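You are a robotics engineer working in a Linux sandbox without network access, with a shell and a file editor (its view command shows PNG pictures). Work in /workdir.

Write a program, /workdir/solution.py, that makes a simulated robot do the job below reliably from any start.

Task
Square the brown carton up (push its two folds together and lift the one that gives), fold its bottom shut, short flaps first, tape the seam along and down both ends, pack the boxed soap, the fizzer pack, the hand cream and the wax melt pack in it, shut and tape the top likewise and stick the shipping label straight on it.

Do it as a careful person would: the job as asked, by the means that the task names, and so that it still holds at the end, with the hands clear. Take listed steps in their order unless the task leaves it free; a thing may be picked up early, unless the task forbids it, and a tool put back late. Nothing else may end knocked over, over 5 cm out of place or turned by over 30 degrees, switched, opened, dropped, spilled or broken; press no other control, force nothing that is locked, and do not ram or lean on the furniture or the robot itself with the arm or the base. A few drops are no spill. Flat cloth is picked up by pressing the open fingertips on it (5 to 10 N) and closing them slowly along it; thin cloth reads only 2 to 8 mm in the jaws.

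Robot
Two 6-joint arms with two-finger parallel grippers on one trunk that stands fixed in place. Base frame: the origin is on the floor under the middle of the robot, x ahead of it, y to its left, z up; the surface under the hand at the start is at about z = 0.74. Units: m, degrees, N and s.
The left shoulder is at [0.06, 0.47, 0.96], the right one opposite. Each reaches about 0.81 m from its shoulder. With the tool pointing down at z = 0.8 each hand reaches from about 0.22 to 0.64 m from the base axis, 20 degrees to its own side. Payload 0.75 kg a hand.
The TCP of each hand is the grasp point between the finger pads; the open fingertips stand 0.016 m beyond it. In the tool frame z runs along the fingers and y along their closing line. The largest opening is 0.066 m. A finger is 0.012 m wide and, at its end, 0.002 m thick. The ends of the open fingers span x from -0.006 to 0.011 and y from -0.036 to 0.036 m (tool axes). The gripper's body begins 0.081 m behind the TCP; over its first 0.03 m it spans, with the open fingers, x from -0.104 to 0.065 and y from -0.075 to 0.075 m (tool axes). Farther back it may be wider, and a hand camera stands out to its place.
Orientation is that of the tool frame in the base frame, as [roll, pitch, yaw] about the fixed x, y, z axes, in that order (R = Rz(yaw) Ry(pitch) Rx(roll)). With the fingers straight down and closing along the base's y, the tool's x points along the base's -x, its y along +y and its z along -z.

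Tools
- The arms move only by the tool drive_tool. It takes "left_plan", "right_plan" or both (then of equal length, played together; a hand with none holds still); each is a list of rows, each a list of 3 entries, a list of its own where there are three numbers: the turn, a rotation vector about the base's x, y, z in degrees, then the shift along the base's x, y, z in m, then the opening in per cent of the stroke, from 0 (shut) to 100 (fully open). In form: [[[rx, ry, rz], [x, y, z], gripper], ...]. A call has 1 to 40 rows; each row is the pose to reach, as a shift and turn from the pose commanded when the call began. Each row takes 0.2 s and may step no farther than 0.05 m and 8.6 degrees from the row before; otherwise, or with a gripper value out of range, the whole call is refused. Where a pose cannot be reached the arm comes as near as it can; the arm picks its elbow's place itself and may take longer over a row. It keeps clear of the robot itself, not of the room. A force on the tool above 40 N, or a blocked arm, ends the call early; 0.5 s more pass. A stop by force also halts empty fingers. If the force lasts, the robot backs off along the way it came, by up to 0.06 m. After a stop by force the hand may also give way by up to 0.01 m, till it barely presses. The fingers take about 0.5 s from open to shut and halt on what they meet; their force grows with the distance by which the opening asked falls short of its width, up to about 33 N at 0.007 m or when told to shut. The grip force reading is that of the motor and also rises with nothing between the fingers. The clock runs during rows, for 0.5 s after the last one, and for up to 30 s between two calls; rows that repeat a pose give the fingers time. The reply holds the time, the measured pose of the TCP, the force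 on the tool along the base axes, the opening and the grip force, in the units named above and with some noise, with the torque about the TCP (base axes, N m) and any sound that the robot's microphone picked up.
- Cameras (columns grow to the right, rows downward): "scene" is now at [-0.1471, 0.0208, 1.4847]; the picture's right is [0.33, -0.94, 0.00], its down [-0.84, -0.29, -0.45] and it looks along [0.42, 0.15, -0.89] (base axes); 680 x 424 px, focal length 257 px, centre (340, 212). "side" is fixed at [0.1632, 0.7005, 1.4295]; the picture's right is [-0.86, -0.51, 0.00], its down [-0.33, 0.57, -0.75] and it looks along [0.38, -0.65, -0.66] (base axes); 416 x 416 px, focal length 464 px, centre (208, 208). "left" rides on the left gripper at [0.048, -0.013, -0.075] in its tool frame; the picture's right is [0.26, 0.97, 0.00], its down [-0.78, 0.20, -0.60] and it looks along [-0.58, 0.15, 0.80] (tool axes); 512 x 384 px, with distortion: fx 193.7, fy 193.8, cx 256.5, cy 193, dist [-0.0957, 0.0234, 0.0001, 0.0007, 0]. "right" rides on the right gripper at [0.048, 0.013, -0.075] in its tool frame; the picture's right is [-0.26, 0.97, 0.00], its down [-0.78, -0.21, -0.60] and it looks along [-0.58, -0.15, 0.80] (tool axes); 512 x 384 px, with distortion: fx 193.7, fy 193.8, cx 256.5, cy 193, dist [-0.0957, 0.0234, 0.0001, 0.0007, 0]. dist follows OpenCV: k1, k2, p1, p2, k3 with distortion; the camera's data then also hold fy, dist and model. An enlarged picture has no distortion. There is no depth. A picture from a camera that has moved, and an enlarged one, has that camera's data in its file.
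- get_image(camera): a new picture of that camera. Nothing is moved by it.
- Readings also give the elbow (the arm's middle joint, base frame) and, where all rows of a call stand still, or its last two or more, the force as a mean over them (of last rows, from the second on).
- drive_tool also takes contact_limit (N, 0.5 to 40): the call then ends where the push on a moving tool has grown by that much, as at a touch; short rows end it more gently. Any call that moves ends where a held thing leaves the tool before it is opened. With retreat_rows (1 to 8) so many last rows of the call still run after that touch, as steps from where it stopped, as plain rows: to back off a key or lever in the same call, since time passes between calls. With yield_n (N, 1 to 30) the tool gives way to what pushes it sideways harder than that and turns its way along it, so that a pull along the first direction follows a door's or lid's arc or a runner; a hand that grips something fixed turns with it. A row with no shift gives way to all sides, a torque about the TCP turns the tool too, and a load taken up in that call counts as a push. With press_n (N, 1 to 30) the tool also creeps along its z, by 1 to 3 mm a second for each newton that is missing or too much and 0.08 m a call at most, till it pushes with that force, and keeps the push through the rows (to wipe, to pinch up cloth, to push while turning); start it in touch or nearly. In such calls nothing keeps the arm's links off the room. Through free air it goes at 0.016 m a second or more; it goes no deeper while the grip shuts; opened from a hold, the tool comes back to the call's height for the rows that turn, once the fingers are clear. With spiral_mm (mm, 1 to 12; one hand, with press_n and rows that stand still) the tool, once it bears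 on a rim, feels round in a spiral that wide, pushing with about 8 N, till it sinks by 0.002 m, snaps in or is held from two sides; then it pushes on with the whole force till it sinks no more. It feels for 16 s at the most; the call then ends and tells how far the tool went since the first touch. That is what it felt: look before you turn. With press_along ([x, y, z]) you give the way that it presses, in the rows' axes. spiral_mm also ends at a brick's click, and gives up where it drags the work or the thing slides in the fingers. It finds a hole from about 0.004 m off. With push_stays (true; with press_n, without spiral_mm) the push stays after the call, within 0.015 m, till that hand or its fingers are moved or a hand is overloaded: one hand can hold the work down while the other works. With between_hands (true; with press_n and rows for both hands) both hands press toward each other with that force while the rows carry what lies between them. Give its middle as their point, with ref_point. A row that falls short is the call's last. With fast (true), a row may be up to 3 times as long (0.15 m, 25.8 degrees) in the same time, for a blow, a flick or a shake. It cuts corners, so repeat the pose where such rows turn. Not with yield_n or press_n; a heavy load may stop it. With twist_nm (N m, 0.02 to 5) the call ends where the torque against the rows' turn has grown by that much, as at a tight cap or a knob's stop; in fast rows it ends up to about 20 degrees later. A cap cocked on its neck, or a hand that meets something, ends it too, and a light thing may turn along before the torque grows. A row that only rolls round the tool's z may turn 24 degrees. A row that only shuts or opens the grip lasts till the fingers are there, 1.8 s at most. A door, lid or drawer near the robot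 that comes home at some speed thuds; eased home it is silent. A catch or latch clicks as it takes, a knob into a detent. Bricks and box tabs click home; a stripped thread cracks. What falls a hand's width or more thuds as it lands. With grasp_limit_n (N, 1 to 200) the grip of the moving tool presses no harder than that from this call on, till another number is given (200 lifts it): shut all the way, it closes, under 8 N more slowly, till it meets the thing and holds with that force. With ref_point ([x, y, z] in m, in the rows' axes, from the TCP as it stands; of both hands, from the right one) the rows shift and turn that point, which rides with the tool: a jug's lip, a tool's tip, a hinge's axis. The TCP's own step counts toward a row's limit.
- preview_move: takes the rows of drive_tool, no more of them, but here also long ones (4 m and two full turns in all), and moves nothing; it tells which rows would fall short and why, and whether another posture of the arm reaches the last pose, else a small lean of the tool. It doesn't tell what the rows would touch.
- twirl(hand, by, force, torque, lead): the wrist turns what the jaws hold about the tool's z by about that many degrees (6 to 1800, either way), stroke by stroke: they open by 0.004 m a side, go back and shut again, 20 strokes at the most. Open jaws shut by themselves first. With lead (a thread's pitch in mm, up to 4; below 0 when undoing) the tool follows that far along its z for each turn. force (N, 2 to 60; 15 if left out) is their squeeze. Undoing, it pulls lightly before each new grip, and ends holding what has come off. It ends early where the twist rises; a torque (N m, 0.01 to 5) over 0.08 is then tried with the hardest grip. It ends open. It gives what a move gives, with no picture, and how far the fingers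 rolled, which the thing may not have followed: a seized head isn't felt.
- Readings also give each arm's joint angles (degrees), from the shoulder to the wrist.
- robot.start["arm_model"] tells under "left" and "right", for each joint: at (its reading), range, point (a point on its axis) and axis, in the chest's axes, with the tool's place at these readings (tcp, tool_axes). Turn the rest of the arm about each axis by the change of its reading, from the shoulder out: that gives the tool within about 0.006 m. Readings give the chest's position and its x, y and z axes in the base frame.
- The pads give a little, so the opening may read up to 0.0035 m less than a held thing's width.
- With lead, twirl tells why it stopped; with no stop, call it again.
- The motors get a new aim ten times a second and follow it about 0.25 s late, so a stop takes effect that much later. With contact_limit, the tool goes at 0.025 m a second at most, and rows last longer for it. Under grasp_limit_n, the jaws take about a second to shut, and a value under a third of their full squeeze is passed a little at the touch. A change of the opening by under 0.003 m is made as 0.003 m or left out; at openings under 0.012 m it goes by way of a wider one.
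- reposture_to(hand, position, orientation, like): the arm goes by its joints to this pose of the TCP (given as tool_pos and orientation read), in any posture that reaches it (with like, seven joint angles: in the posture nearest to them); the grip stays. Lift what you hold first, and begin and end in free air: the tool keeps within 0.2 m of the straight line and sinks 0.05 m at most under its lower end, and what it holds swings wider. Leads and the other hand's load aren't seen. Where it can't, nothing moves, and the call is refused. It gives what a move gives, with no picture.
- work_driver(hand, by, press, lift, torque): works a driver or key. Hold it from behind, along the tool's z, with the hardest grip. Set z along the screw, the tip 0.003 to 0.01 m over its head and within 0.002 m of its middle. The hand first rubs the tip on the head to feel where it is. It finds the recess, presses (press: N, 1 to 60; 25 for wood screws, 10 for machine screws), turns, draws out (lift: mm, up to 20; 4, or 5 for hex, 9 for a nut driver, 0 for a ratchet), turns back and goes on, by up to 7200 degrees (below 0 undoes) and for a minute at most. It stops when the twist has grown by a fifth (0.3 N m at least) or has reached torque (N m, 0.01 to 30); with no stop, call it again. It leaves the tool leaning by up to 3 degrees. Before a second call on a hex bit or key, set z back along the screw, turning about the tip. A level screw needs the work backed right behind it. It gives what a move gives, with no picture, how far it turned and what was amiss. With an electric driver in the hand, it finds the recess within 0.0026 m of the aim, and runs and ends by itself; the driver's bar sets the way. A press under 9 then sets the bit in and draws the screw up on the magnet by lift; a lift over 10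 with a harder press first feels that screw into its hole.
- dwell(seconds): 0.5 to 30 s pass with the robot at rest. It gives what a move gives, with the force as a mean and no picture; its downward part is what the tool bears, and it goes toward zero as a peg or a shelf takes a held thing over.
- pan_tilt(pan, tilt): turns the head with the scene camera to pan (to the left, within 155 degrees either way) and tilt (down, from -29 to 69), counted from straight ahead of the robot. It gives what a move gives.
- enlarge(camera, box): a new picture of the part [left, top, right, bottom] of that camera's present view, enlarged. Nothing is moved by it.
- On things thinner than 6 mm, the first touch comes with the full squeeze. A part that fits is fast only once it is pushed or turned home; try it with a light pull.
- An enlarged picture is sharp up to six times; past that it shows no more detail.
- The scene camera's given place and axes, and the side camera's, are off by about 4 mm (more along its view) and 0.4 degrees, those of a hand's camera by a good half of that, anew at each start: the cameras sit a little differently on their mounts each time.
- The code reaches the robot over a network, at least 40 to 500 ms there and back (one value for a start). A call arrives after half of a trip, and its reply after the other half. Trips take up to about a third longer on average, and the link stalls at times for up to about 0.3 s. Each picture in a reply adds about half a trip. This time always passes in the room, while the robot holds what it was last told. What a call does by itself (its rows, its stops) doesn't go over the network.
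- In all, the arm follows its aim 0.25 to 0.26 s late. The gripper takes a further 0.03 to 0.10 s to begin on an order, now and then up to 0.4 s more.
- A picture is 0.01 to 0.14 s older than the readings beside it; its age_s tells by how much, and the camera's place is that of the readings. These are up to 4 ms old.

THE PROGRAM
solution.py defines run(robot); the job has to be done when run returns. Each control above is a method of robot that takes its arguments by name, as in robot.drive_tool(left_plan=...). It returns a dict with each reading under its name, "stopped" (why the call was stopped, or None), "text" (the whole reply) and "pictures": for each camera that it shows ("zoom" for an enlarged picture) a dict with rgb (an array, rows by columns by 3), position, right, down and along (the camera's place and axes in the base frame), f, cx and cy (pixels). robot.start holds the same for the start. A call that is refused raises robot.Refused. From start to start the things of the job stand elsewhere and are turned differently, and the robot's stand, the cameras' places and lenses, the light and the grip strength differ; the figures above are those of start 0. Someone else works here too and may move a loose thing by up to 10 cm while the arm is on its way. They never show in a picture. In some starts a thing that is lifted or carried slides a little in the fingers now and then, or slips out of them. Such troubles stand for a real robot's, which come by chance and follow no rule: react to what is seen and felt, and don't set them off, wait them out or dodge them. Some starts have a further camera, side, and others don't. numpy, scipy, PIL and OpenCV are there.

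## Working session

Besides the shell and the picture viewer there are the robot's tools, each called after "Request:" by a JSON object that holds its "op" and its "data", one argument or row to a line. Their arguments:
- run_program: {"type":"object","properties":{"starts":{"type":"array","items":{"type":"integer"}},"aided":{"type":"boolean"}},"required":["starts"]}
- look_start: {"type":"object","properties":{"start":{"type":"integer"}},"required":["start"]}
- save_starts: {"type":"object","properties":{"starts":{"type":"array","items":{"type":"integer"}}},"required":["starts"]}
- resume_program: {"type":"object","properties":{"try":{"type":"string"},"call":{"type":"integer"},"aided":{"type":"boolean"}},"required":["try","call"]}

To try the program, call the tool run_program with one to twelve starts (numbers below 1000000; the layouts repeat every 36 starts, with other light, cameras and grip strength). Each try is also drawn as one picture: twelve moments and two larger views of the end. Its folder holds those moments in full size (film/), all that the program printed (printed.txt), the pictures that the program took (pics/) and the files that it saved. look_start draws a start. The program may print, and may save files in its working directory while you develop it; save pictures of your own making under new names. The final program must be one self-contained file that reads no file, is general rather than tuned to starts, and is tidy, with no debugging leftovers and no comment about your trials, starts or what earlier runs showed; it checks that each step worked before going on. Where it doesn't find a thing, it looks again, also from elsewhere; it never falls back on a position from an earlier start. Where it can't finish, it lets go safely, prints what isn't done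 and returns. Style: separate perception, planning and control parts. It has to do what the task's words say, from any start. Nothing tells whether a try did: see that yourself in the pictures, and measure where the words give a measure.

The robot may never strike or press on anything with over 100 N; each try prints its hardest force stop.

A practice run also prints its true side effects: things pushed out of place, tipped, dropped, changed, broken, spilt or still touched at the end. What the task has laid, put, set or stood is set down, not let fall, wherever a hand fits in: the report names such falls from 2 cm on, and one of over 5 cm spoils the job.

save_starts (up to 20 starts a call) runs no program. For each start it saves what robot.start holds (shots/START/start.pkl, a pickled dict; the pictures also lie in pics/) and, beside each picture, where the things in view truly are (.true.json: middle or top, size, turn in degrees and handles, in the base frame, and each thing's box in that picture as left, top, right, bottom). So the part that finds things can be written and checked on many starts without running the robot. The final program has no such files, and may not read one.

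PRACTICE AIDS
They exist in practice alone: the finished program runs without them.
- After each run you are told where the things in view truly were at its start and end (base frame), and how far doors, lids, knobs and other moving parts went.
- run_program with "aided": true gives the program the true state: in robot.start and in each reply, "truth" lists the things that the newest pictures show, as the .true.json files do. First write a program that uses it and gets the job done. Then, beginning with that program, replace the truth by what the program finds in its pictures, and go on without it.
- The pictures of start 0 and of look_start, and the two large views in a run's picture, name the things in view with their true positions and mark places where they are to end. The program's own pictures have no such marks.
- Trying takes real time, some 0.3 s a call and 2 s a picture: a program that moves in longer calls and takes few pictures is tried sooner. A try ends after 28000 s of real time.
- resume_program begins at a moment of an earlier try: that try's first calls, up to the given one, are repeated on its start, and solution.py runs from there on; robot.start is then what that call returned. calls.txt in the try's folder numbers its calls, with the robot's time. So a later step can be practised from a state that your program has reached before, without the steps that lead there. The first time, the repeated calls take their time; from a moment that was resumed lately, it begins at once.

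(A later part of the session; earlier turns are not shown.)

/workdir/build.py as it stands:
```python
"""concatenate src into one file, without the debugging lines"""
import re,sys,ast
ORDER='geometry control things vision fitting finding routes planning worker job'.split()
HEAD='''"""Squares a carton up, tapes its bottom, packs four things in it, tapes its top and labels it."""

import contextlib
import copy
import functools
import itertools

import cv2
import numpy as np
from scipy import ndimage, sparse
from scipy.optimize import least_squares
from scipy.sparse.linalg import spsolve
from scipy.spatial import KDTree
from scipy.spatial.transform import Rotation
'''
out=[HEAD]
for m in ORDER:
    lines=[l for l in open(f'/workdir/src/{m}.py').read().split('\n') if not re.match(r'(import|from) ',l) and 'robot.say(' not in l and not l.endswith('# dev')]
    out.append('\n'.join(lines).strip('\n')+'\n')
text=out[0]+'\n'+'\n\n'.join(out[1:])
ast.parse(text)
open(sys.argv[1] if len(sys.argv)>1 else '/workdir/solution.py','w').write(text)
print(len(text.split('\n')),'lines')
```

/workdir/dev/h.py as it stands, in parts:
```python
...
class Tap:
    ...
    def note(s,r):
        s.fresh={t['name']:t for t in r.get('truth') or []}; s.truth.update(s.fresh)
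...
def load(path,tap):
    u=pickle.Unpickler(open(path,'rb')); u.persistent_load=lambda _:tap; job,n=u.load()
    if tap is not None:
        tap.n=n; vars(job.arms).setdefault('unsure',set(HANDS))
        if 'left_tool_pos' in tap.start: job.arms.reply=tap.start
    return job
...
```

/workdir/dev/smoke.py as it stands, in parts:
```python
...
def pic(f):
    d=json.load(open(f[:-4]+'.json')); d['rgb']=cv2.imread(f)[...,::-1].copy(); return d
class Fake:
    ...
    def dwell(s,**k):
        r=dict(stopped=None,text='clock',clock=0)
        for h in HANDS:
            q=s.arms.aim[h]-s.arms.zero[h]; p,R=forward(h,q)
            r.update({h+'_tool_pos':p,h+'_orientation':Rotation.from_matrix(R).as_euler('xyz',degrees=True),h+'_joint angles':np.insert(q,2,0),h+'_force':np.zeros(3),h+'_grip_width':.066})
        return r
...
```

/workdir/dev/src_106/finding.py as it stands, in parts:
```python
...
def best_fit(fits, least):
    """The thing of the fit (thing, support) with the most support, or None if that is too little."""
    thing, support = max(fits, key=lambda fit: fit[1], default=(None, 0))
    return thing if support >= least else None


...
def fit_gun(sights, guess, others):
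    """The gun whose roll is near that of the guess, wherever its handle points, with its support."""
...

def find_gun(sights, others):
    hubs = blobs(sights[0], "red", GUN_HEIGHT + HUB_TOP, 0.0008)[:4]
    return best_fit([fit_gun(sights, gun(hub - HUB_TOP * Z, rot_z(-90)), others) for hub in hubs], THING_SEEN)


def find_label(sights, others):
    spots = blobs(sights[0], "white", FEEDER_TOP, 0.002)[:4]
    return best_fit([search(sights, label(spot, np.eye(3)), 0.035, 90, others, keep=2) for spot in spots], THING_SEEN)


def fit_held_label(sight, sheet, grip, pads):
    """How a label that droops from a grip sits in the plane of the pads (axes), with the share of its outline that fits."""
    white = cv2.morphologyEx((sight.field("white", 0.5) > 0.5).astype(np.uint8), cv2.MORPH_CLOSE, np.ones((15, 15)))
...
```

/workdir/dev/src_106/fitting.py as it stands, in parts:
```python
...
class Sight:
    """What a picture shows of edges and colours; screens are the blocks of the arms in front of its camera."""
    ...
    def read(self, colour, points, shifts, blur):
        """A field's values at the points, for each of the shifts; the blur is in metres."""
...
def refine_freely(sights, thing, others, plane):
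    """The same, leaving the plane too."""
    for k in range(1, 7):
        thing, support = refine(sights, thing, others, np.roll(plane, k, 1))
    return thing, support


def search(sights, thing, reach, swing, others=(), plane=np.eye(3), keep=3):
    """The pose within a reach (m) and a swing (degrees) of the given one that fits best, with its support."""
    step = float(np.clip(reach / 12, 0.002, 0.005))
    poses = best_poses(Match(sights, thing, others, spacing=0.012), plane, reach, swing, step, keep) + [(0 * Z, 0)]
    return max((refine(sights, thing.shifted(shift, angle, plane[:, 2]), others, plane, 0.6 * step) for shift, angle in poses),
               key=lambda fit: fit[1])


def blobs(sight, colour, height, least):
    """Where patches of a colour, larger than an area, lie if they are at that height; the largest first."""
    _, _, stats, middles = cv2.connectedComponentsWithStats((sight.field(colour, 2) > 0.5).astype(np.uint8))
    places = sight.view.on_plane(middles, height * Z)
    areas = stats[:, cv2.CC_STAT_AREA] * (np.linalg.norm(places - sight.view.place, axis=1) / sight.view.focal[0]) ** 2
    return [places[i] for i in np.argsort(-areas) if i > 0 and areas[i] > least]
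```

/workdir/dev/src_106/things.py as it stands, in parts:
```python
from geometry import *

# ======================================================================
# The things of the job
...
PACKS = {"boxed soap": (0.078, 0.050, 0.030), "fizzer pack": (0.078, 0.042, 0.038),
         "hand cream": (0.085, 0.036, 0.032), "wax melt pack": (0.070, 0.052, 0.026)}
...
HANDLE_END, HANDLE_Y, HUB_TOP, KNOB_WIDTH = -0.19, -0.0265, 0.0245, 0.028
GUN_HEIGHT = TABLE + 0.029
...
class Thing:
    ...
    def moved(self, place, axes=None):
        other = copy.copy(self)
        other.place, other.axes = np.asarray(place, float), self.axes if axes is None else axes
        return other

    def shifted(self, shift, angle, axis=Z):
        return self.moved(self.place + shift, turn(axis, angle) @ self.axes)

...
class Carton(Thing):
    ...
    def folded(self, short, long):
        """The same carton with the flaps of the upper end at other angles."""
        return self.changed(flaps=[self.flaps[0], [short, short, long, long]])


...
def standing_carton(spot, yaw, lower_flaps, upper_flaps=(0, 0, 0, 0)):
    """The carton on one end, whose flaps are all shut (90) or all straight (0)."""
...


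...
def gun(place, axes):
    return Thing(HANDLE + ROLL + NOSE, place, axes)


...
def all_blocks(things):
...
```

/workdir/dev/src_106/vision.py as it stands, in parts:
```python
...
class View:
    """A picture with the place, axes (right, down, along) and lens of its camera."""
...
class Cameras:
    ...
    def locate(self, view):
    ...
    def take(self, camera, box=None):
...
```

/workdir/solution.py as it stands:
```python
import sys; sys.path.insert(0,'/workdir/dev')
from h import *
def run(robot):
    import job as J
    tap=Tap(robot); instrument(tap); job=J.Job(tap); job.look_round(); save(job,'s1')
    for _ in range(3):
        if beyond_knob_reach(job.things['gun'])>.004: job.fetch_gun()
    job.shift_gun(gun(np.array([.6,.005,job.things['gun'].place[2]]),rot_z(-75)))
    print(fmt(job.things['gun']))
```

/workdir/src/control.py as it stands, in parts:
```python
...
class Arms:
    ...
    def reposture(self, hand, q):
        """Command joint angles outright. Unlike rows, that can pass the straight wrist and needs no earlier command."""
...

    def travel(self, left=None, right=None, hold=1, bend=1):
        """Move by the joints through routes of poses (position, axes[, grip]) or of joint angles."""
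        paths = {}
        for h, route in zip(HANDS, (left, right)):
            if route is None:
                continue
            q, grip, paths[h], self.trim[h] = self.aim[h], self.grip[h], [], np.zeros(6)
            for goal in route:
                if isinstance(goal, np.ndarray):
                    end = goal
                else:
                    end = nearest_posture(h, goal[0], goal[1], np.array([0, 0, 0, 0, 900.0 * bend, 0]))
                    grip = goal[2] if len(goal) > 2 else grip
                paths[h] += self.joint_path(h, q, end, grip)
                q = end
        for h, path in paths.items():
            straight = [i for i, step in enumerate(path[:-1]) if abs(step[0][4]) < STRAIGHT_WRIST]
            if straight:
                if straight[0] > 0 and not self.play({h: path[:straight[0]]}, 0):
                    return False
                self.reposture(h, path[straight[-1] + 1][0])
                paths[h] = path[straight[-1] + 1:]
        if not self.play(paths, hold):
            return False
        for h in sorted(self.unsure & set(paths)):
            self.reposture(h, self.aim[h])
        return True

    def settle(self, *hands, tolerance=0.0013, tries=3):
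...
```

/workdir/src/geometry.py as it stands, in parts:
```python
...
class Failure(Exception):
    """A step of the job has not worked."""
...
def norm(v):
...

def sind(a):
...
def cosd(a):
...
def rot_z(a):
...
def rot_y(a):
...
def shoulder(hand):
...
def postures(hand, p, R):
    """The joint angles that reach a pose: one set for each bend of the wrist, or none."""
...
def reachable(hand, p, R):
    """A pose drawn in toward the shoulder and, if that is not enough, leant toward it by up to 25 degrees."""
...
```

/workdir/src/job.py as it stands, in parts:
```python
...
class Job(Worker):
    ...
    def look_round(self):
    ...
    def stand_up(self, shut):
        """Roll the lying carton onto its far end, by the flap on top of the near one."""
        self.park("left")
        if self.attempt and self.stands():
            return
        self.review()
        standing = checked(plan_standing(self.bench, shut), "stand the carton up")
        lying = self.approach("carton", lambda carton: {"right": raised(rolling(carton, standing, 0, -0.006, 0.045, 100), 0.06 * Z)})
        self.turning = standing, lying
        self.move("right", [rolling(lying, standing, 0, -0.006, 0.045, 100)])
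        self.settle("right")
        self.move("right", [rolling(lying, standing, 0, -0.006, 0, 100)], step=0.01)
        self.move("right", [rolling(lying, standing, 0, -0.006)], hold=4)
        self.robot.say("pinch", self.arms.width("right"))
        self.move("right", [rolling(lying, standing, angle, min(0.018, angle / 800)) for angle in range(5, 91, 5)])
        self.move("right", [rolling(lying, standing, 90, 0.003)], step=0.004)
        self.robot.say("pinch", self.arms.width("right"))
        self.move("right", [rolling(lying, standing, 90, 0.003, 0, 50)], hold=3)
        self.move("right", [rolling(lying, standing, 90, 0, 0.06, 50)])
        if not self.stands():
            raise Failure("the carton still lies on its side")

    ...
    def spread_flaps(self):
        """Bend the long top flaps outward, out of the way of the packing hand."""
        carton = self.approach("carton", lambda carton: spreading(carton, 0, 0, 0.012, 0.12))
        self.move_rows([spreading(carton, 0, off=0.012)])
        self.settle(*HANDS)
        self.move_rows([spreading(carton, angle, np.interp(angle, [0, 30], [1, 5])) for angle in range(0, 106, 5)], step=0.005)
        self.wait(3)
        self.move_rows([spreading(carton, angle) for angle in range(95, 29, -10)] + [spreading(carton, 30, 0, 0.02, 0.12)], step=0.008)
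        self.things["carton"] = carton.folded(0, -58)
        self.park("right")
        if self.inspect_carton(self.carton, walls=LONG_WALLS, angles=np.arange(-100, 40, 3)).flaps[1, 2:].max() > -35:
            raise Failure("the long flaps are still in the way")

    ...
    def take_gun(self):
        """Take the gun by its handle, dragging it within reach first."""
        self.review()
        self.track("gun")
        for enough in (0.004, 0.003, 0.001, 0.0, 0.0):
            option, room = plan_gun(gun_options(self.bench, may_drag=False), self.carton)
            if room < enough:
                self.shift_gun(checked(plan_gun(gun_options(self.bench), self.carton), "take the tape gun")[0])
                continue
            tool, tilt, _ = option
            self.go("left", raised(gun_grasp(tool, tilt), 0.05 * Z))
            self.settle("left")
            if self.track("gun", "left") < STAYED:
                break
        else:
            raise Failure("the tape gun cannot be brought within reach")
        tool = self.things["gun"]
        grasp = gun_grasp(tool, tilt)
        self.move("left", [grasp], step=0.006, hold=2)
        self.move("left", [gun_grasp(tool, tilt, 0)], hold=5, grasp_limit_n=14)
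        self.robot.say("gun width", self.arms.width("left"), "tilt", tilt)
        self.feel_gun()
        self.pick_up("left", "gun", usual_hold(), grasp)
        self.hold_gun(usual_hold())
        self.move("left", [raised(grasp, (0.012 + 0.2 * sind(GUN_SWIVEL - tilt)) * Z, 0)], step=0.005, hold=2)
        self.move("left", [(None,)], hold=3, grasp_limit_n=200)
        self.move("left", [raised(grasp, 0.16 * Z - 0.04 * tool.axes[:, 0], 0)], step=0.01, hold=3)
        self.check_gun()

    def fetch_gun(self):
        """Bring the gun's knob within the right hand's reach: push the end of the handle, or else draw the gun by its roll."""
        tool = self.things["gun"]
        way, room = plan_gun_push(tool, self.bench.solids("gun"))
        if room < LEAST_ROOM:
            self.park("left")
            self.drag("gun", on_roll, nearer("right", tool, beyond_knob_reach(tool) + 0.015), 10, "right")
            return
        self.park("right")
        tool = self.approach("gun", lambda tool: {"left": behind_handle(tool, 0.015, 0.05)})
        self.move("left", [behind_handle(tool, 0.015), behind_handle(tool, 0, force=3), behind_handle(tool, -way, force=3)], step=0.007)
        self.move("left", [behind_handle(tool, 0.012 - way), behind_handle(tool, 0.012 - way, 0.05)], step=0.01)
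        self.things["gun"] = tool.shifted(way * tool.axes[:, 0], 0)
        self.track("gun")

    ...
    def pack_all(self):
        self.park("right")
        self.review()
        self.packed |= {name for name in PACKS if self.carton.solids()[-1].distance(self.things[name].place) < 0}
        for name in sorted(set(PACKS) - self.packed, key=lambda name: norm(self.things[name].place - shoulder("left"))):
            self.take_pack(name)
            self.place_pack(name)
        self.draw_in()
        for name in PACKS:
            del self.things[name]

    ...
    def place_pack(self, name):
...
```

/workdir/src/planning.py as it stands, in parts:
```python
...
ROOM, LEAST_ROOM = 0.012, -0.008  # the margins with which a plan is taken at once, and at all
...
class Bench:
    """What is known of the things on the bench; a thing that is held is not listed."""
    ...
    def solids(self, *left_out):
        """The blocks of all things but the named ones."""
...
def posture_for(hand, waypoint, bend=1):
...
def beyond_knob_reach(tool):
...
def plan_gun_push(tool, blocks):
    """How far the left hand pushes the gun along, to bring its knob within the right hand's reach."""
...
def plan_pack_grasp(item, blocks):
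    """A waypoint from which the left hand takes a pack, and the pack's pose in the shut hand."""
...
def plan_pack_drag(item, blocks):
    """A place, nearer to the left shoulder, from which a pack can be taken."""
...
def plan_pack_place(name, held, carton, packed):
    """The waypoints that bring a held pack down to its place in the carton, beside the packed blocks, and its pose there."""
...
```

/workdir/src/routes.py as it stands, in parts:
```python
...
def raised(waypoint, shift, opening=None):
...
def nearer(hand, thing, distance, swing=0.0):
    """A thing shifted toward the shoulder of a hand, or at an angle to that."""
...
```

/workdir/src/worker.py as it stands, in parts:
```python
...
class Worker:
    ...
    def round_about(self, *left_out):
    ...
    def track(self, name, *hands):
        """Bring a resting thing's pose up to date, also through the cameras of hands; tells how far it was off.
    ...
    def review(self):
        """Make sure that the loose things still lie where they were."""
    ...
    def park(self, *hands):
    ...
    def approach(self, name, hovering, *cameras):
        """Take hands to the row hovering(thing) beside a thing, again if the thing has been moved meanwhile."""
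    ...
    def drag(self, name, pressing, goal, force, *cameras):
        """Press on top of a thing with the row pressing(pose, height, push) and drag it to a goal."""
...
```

```bash
cd /workdir && python build.py >/dev/null && cat > /tmp/g.py <<'E'
import sys; sys.argv=['x']; exec(open('/workdir/dev/smoke.py').read().split('for run in sys.argv')[0])
def prepared(run):
    r=Fake(run); r.stop=999; job=Job(r); r.arms=job.arms; take=job.cameras.take
    def t(camera,box=None):
        if camera in HANDS: job.arms.reply=r.dwell()
        return take(camera,box)
    job.cameras.take=t; job.look_round(); return job
def sight(job,run,f):
    cam='left' if 'left' in f else 'right' if 'right' in f else 'scene'
    v=View(cam,pic(f'/workdir/runs/{run}/pics/{f}.png'))
    if cam in HANDS:
        offset,axes=job.cameras.mount[cam]; R=v.axes@axes.T; v.joints=min(postures(cam,v.place-R@offset,R),key=lambda q:-q[4])
    return Sight(job.cameras.locate(v),job.cast[cam],[ROBOT_PLATE])
E
cp /tmp/g.py dev/replay.py; cat >> /tmp/g.py <<'E'
run='106_start64'; job=prepared(run)
job.things['carton']=standing_carton((.342,.01),42,0).folded(90,50)
others=job.round_about('gun')
sys.path.insert(0,'/workdir/dev')
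ims=[]
for f in ('273_zoom','279_right','282_left','293_left','296_right'):
    s=sight(job,run,f); hubs=blobs(s,'red',GUN_HEIGHT+HUB_TOP,.0008)[:4]; print(f,np.round(hubs,3))
    best=None
    for pitch in (0,5,9,14):
      fits=[]
      for hub in blobs(s,'red',GUN_HEIGHT+HUB_TOP+.1*sind(pitch),.0008)[:4]:
        t,sup=fit_gun([s],gun(hub-HUB_TOP*Z,rot_z(-90)),others)
        if pitch: t,sup=search([s],t.moved(t.place,t.axes@rot_y(pitch)),.012,15,others,keep=1)
        fits.append((t,sup))
      if fits:
        t,sup=max(fits,key=lambda f:f[1]); print('  ',pitch,t.place.round(3),round(t.yaw),round(sup,2))
        if best is None or sup>best[1]: best=t,sup
    if best:
        t,sup=refine_freely([s],best[0],others,np.eye(3)); print('   free',t.place.round(3),round(t.yaw),t.axes[2].round(2),round(sup,2))
E
python /tmp/g.py
```

```text
273_zoom [[0.536 0.176 0.794]
 [0.668 0.428 0.794]]
   0 [0.662 0.442 0.769] -108 0.2
   5 [0.528 0.17  0.778] 20 0.18
   9 [0.672 0.416 0.785] -116 0.22
   14 [0.664 0.424 0.793] -110 0.21
   free [0.672 0.416 0.785] -116 [-0.16  0.01  0.99] 0.22
279_right [[0.569 0.018 0.794]
 [0.538 0.126 0.794]]
   0 [0.577 0.022 0.769] -89 0.41
   5 [0.572 0.02  0.778] -86 0.48
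   9 [0.571 0.017 0.785] -83 0.49
   14 [ 0.561 -0.001  0.793] -91 0.36
   free [0.571 0.017 0.784] -83 [-0.16 -0.01  0.99] 0.49
282_left [[0.568 0.02  0.794]
 [0.54  0.103 0.794]]
   0 [0.569 0.02  0.769] -91 0.58
   5 [0.573 0.021 0.778] -88 0.47
   9 [0.57  0.026 0.785] -87 0.45
   14 [0.564 0.031 0.793] -82 0.46
   free [0.568 0.02  0.77 ] -91 [-0.   -0.07  1.  ] 0.62
293_left [[0.539 0.128 0.794]
 [0.569 0.018 0.794]]
   0 [0.57  0.014 0.769] -91 0.4
   5 [0.568 0.017 0.778] -88 0.35
   9 [0.564 0.035 0.785] -86 0.31
   14 [0.557 0.03  0.793] -84 0.18
   free [0.568 0.017 0.768] -91 [-0.01 -0.08  1.  ] 0.49
296_right [[0.57  0.017 0.794]
 [0.541 0.129 0.794]]
   0 [0.57  0.021 0.769] -93 0.49
   5 [0.572 0.02  0.778] -86 0.51
   9 [0.57  0.018 0.785] -83 0.48
   14 [0.567 0.019 0.793] -88 0.4
   free [0.57  0.023 0.771] -87 [-0.09 -0.12  0.99] 0.77
```

```bash
cd /workdir && dev/p <<'E'
betw('finding','def find_gun(sights, others):','def find_label(','''def find_gun(sights, others):
    """The gun, lying flat or, after a fall, propped up on something."""
    hubs = blobs(sights[0], "red", GUN_HEIGHT + HUB_TOP, 0.0008)[:4]
    fits = [fit_gun(sights, gun(hub - HUB_TOP * Z, rot_z(-90)), others) for hub in hubs]
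    flat = best_fit(fits, 0.3)
    if flat and not best_fit(fits, THING_SEEN + 0.1):
        propped = [search(sights, flat.shifted(0.1 * sind(pitch) * Z, pitch, flat.axes[:, 1]), 0.012, 15, others, keep=1)[0] for pitch in (0, 5, 9)]
        fits += [(tool, support - 0.08) for tool, support in (refine_freely(sights, tool, others, np.eye(3)) for tool in propped)]
    return best_fit(fits, THING_SEEN)


''')
sub('job','''        self.review()
        self.track("gun")
        for enough''','''        self.review()
        self.track("gun")
        if self.things["gun"].axes[2, 2] < 1 - 1e-6:
            self.free_gun()
        for enough''')
betw('job','    def fetch_gun(self):','        self.park("right")\n        tool = self.approach("gun", lambda tool: {"left"','''    def free_gun(self):
        """Draw the gun off what it has fallen on."""
        tool = self.things["gun"]
        level = gun(np.r_[tool.place[:2], GUN_HEIGHT], rot_z(tool.yaw))
        self.park("left")
        self.drag("gun", on_roll, level.shifted(0.12 * level.axes[:, 0], 0), 10, "right")
        self.review()

    def fetch_gun(self):
        """Bring the gun's knob within the right hand's reach: draw the gun by its roll, or push the end of its handle."""
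        tool = self.things["gun"]
        way, room = plan_gun_push(tool, self.bench.solids("gun"))
        if beyond_knob_reach(tool) < 0.043 or room < LEAST_ROOM:
            self.park("left")
            self.drag("gun", on_roll, nearer("right", tool, beyond_knob_reach(tool) + 0.015), 10, "right")
            return
''')
sub('job','raised(grasp, 0.16 * Z - 0.04 * tool.axes[:, 0], 0)','raised(grasp, 0.16 * Z, 0)')
sub('job','''        for name in sorted(set(PACKS) - self.packed, key''','''        if self.held["left"]:
            self.place_pack(self.held["left"][0])
        for name in sorted(set(PACKS) - self.packed, key''')
sub('job','self.packed |= {name for name in PACKS if self.carton','self.packed |= {name for name in PACKS if name in self.things and self.carton')
sub('control','''                self.reposture(h, path[straight[-1] + 1][0])
                paths[h] = path[straight[-1] + 1:]
''','''                paths[h] = self.rejoin(h, path[straight[-1] + 1:])
''')
sub('control','''    def travel(self''','''    def rejoin(self, hand, path):
        """Reposture to a step of a path, an early one if the robot finds a way there; tells the path from that step on."""
        for first in sorted({0, len(path) // 4, len(path) // 2, len(path) - 1}):
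            with contextlib.suppress(self.robot.Refused):
                self.reposture(hand, path[first][0])
                return path[first:]
        raise Failure(f"the {hand} wrist finds no way to turn over")

    def travel(self''')
sub('control','''        for h in sorted(self.unsure & set(paths)):
            self.reposture(h, self.aim[h])
''','''        for h in sorted(self.unsure & set(paths)):
            with contextlib.suppress(self.robot.Refused):
                self.reposture(h, self.aim[h])
''')
sub('control','from geometry import *\n','from geometry import *\nimport contextlib\n')
sub('worker','import contextlib\n','')
E
cat build.py; grep -n "GUN_HEIGHT" src/things.py
cat > /tmp/t.py <<'E'
import sys; sys.path[:0]=['/workdir/dev']
from ov3 import *
from planning import *
L=pickle.load(open('/workdir/dev/lay36.pkl','rb'))
for k in map(int,sys.argv[1:]):
    o=dict(L[k]); o.pop('clutter'); b=Bench(o,o.pop('edge'),lambda *y:.44); s=f'{k:2} '; P=[]
    o['carton']=standing_carton((max(.335,b.edge+.07),.045),48,90).folded(0,-58)
    for n in sorted(PACKS,key=lambda n:norm(o[n].place-shoulder('left'))):
        (g,held),m=plan_pack_grasp(o[n],b.solids(n,'board')); s+=f'| {n[:4]} {m*1000:.0f} '
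        if m<.003:
            goal,m=plan_pack_drag(o[n],b.solids(n,'board')); s+=f'drag {norm(goal.place-o[n].place):.2f} {m*1000:.0f} '; o[n]=goal; (g,held),m=plan_pack_grasp(o[n],b.solids(n,'board'))
        (w,it),m=plan_pack_place(n,held,o['carton'],all_blocks(P)); o[n]=it; P.append(it); s+=f"t{np.degrees(np.arccos(-g[1][2,2])):.0f} q{posture_for('left',g)[4]:.0f} put {m*1000:.0f} "
    print(s,flush=True)
E
(timeout 280 python /tmp/t.py 33 1 6 7 13 19 22 > /tmp/A.txt & timeout 280 python /tmp/t.py 23 24 28 29 32 30 > /tmp/B.txt; wait); cat /tmp/A.txt /tmp/B.txt
```

```text
"""concatenate src into one file, without the debugging lines"""
import re,sys,ast
ORDER='geometry control things vision fitting finding routes planning worker job'.split()
HEAD='''"""Squares a carton up, tapes its bottom, packs four things in it, tapes its top and labels it."""

import contextlib
import copy
import functools
import itertools

import cv2
import numpy as np
from scipy import ndimage, sparse
from scipy.optimize import least_squares
from scipy.sparse.linalg import spsolve
from scipy.spatial import KDTree
from scipy.spatial.transform import Rotation
'''
out=[HEAD]
for m in ORDER:
    lines=[l for l in open(f'/workdir/src/{m}.py').read().split('\n') if not re.match(r'(import|from) ',l) and 'robot.say(' not in l and not l.endswith('# dev')]
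    out.append('\n'.join(lines).strip('\n')+'\n')
text=out[0]+'\n'+'\n\n'.join(out[1:])
ast.parse(text)
open(sys.argv[1] if len(sys.argv)>1 else '/workdir/solution.py','w').write(text)
print(len(text.split('\n')),'lines')
17:GUN_HEIGHT = TABLE + 0.029
33 | hand 10 t12 q54 put 8 | boxe 8 t25 q73 put 4 | wax  6 t14 q36 put 0 | fizz 10 t25 q92 put 7 
 1 | fizz 10 t25 q73 put 9 | wax  7 t25 q76 put 2 | boxe 7 t12 q35 put -0 | hand 5 t25 q98 put 7 
 6 | hand 6 t26 q79 put 7 | boxe 8 t25 q79 put 4 | wax  6 t12 q36 put 1 | fizz 10 t12 q40 put 6 
 7 | wax  7 t25 q62 put 2 | hand 10 t25 q75 put 7 | fizz 10 t25 q72 put 9 | boxe 8 t25 q86 put -0 
13 | boxe 5 t12 q29 put 3 | hand 5 t25 q88 put 7 | fizz 10 t12 q44 put 6 | wax  7 t12 q45 put 1 
19 | fizz 5 t25 q72 put 9 | wax  7 t35 q86 put 3 | boxe 8 t12 q33 put -0 | hand 10 t25 q94 put 7 
22 | boxe 5 t29 q79 put 4 | hand 5 t25 q78 put 7 | fizz 6 t12 q78 put 6 | wax  7 t12 q37 put 1 
23 | wax  6 t14 q75 put 2 | hand 9 t35 q61 put 6 | fizz 2 drag 0.06 6 t14 q75 put 6 | boxe 1 drag 0.06 7 t26 q58 put 2 
24 | hand 10 t25 q44 put 7 | boxe 8 t25 q58 put 4 | wax  7 t25 q48 put 2 | fizz 7 t35 q59 put 7 
28 | fizz 10 t25 q90 put 9 | wax  4 t29 q85 put 2 | boxe 8 t25 q40 put -0 | hand 10 t25 q53 put 7 
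29 | hand 10 t25 q50 put 7 | wax  7 t25 q54 put 2 | boxe 8 t25 q67 put 4 | fizz 6 t29 q48 put 7 
32 | hand 6 t12 q45 put 8 | boxe 8 t12 q45 put 3 | fizz 10 t25 q43 put 9 | wax  7 t25 q42 put -0 
30 | wax  7 t12 q59 put 2 | hand 10 t25 q59 put 7 | fizz 6 t14 q65 put 6 | boxe 3 t38 q39 put 4 
```

```bash
cd /workdir && dev/p <<'E'
sub('planning','[4] - 2 * STRAIGHT_WRIST)','[4] - STRAIGHT_WRIST - 3)')
sub('finding','''        fits += [(tool, support - 0.08) for tool, support in (refine_freely(sights, tool, others, np.eye(3)) for tool in propped)]
''','''        freed = [refine_freely(sights, tool, others, np.eye(3)) for tool in propped]
        fits += [(tool, support - 0.08) for tool, support in freed if is_propped(tool)]
''')
sub('finding','def find_gun(sights','''def is_propped(tool):
    return tool.axes[2, 2] < cosd(4)


def find_gun(sights''')
sub('job','if self.things["gun"].axes[2, 2] < 1 - 1e-6:','if is_propped(self.things["gun"]):')
note('after 106: reachable() leans beyond 3 cm; sliding swing; standing edge+.07; rim drag (on_roll, run 108 works at .778); propped gun fit + free_gun; rejoin on refused reposture; grasp q5>23')
E
python build.py && python dev/names.py; cp dev/replay.py /tmp/g.py; cat >> /tmp/g.py <<'E'
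run='106_start64'; job=prepared(run)
job.things['carton']=standing_carton((.342,.01),42,0).folded(90,50)
for f in ('273_zoom','279_right','282_left','293_left','296_right'):
    t=find_gun([sight(job,run,f)],job.round_about('gun')); print(f,t and (t.place.round(3),round(t.yaw),t.axes[2].round(2)))
E
python /tmp/g.py; echo "stub(None,0,99)" | dev/p; cat solution.py
```

```text
2888 lines
unused local postures s
unused local postures bend
unused local play count
unused local play p0
unused local play R0
unused local line_paths given
unused local arm_blocks p
unused local arm_blocks R
unused local bench_shade points
unused local find_carton fit
unused local roll_offset roll
unused local roll_offset ray
unused local tape_cover orange
unused local tape_cover seam
unused local tape_cover beside
unused local dragged way
unused local plan_sliding spot_for
unused local gun_options way
unused local plan_pack_grasp size
unused local margins peel
undefined []
unused ['run']
twice set()
long lines 5
273_zoom None
279_right (array([0.568, 0.02 , 0.775]), -87, array([-0.1 , -0.12,  0.99]))
282_left (array([0.569, 0.021, 0.771]), -87, array([-0.11, -0.12,  0.99]))
293_left None
296_right (array([0.571, 0.021, 0.767]), -89, array([-0.06, -0.13,  0.99]))
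import sys; sys.path.insert(0,'/workdir/dev')
from h import *
def run(robot): drive(robot,*(None, 0, 99))
```

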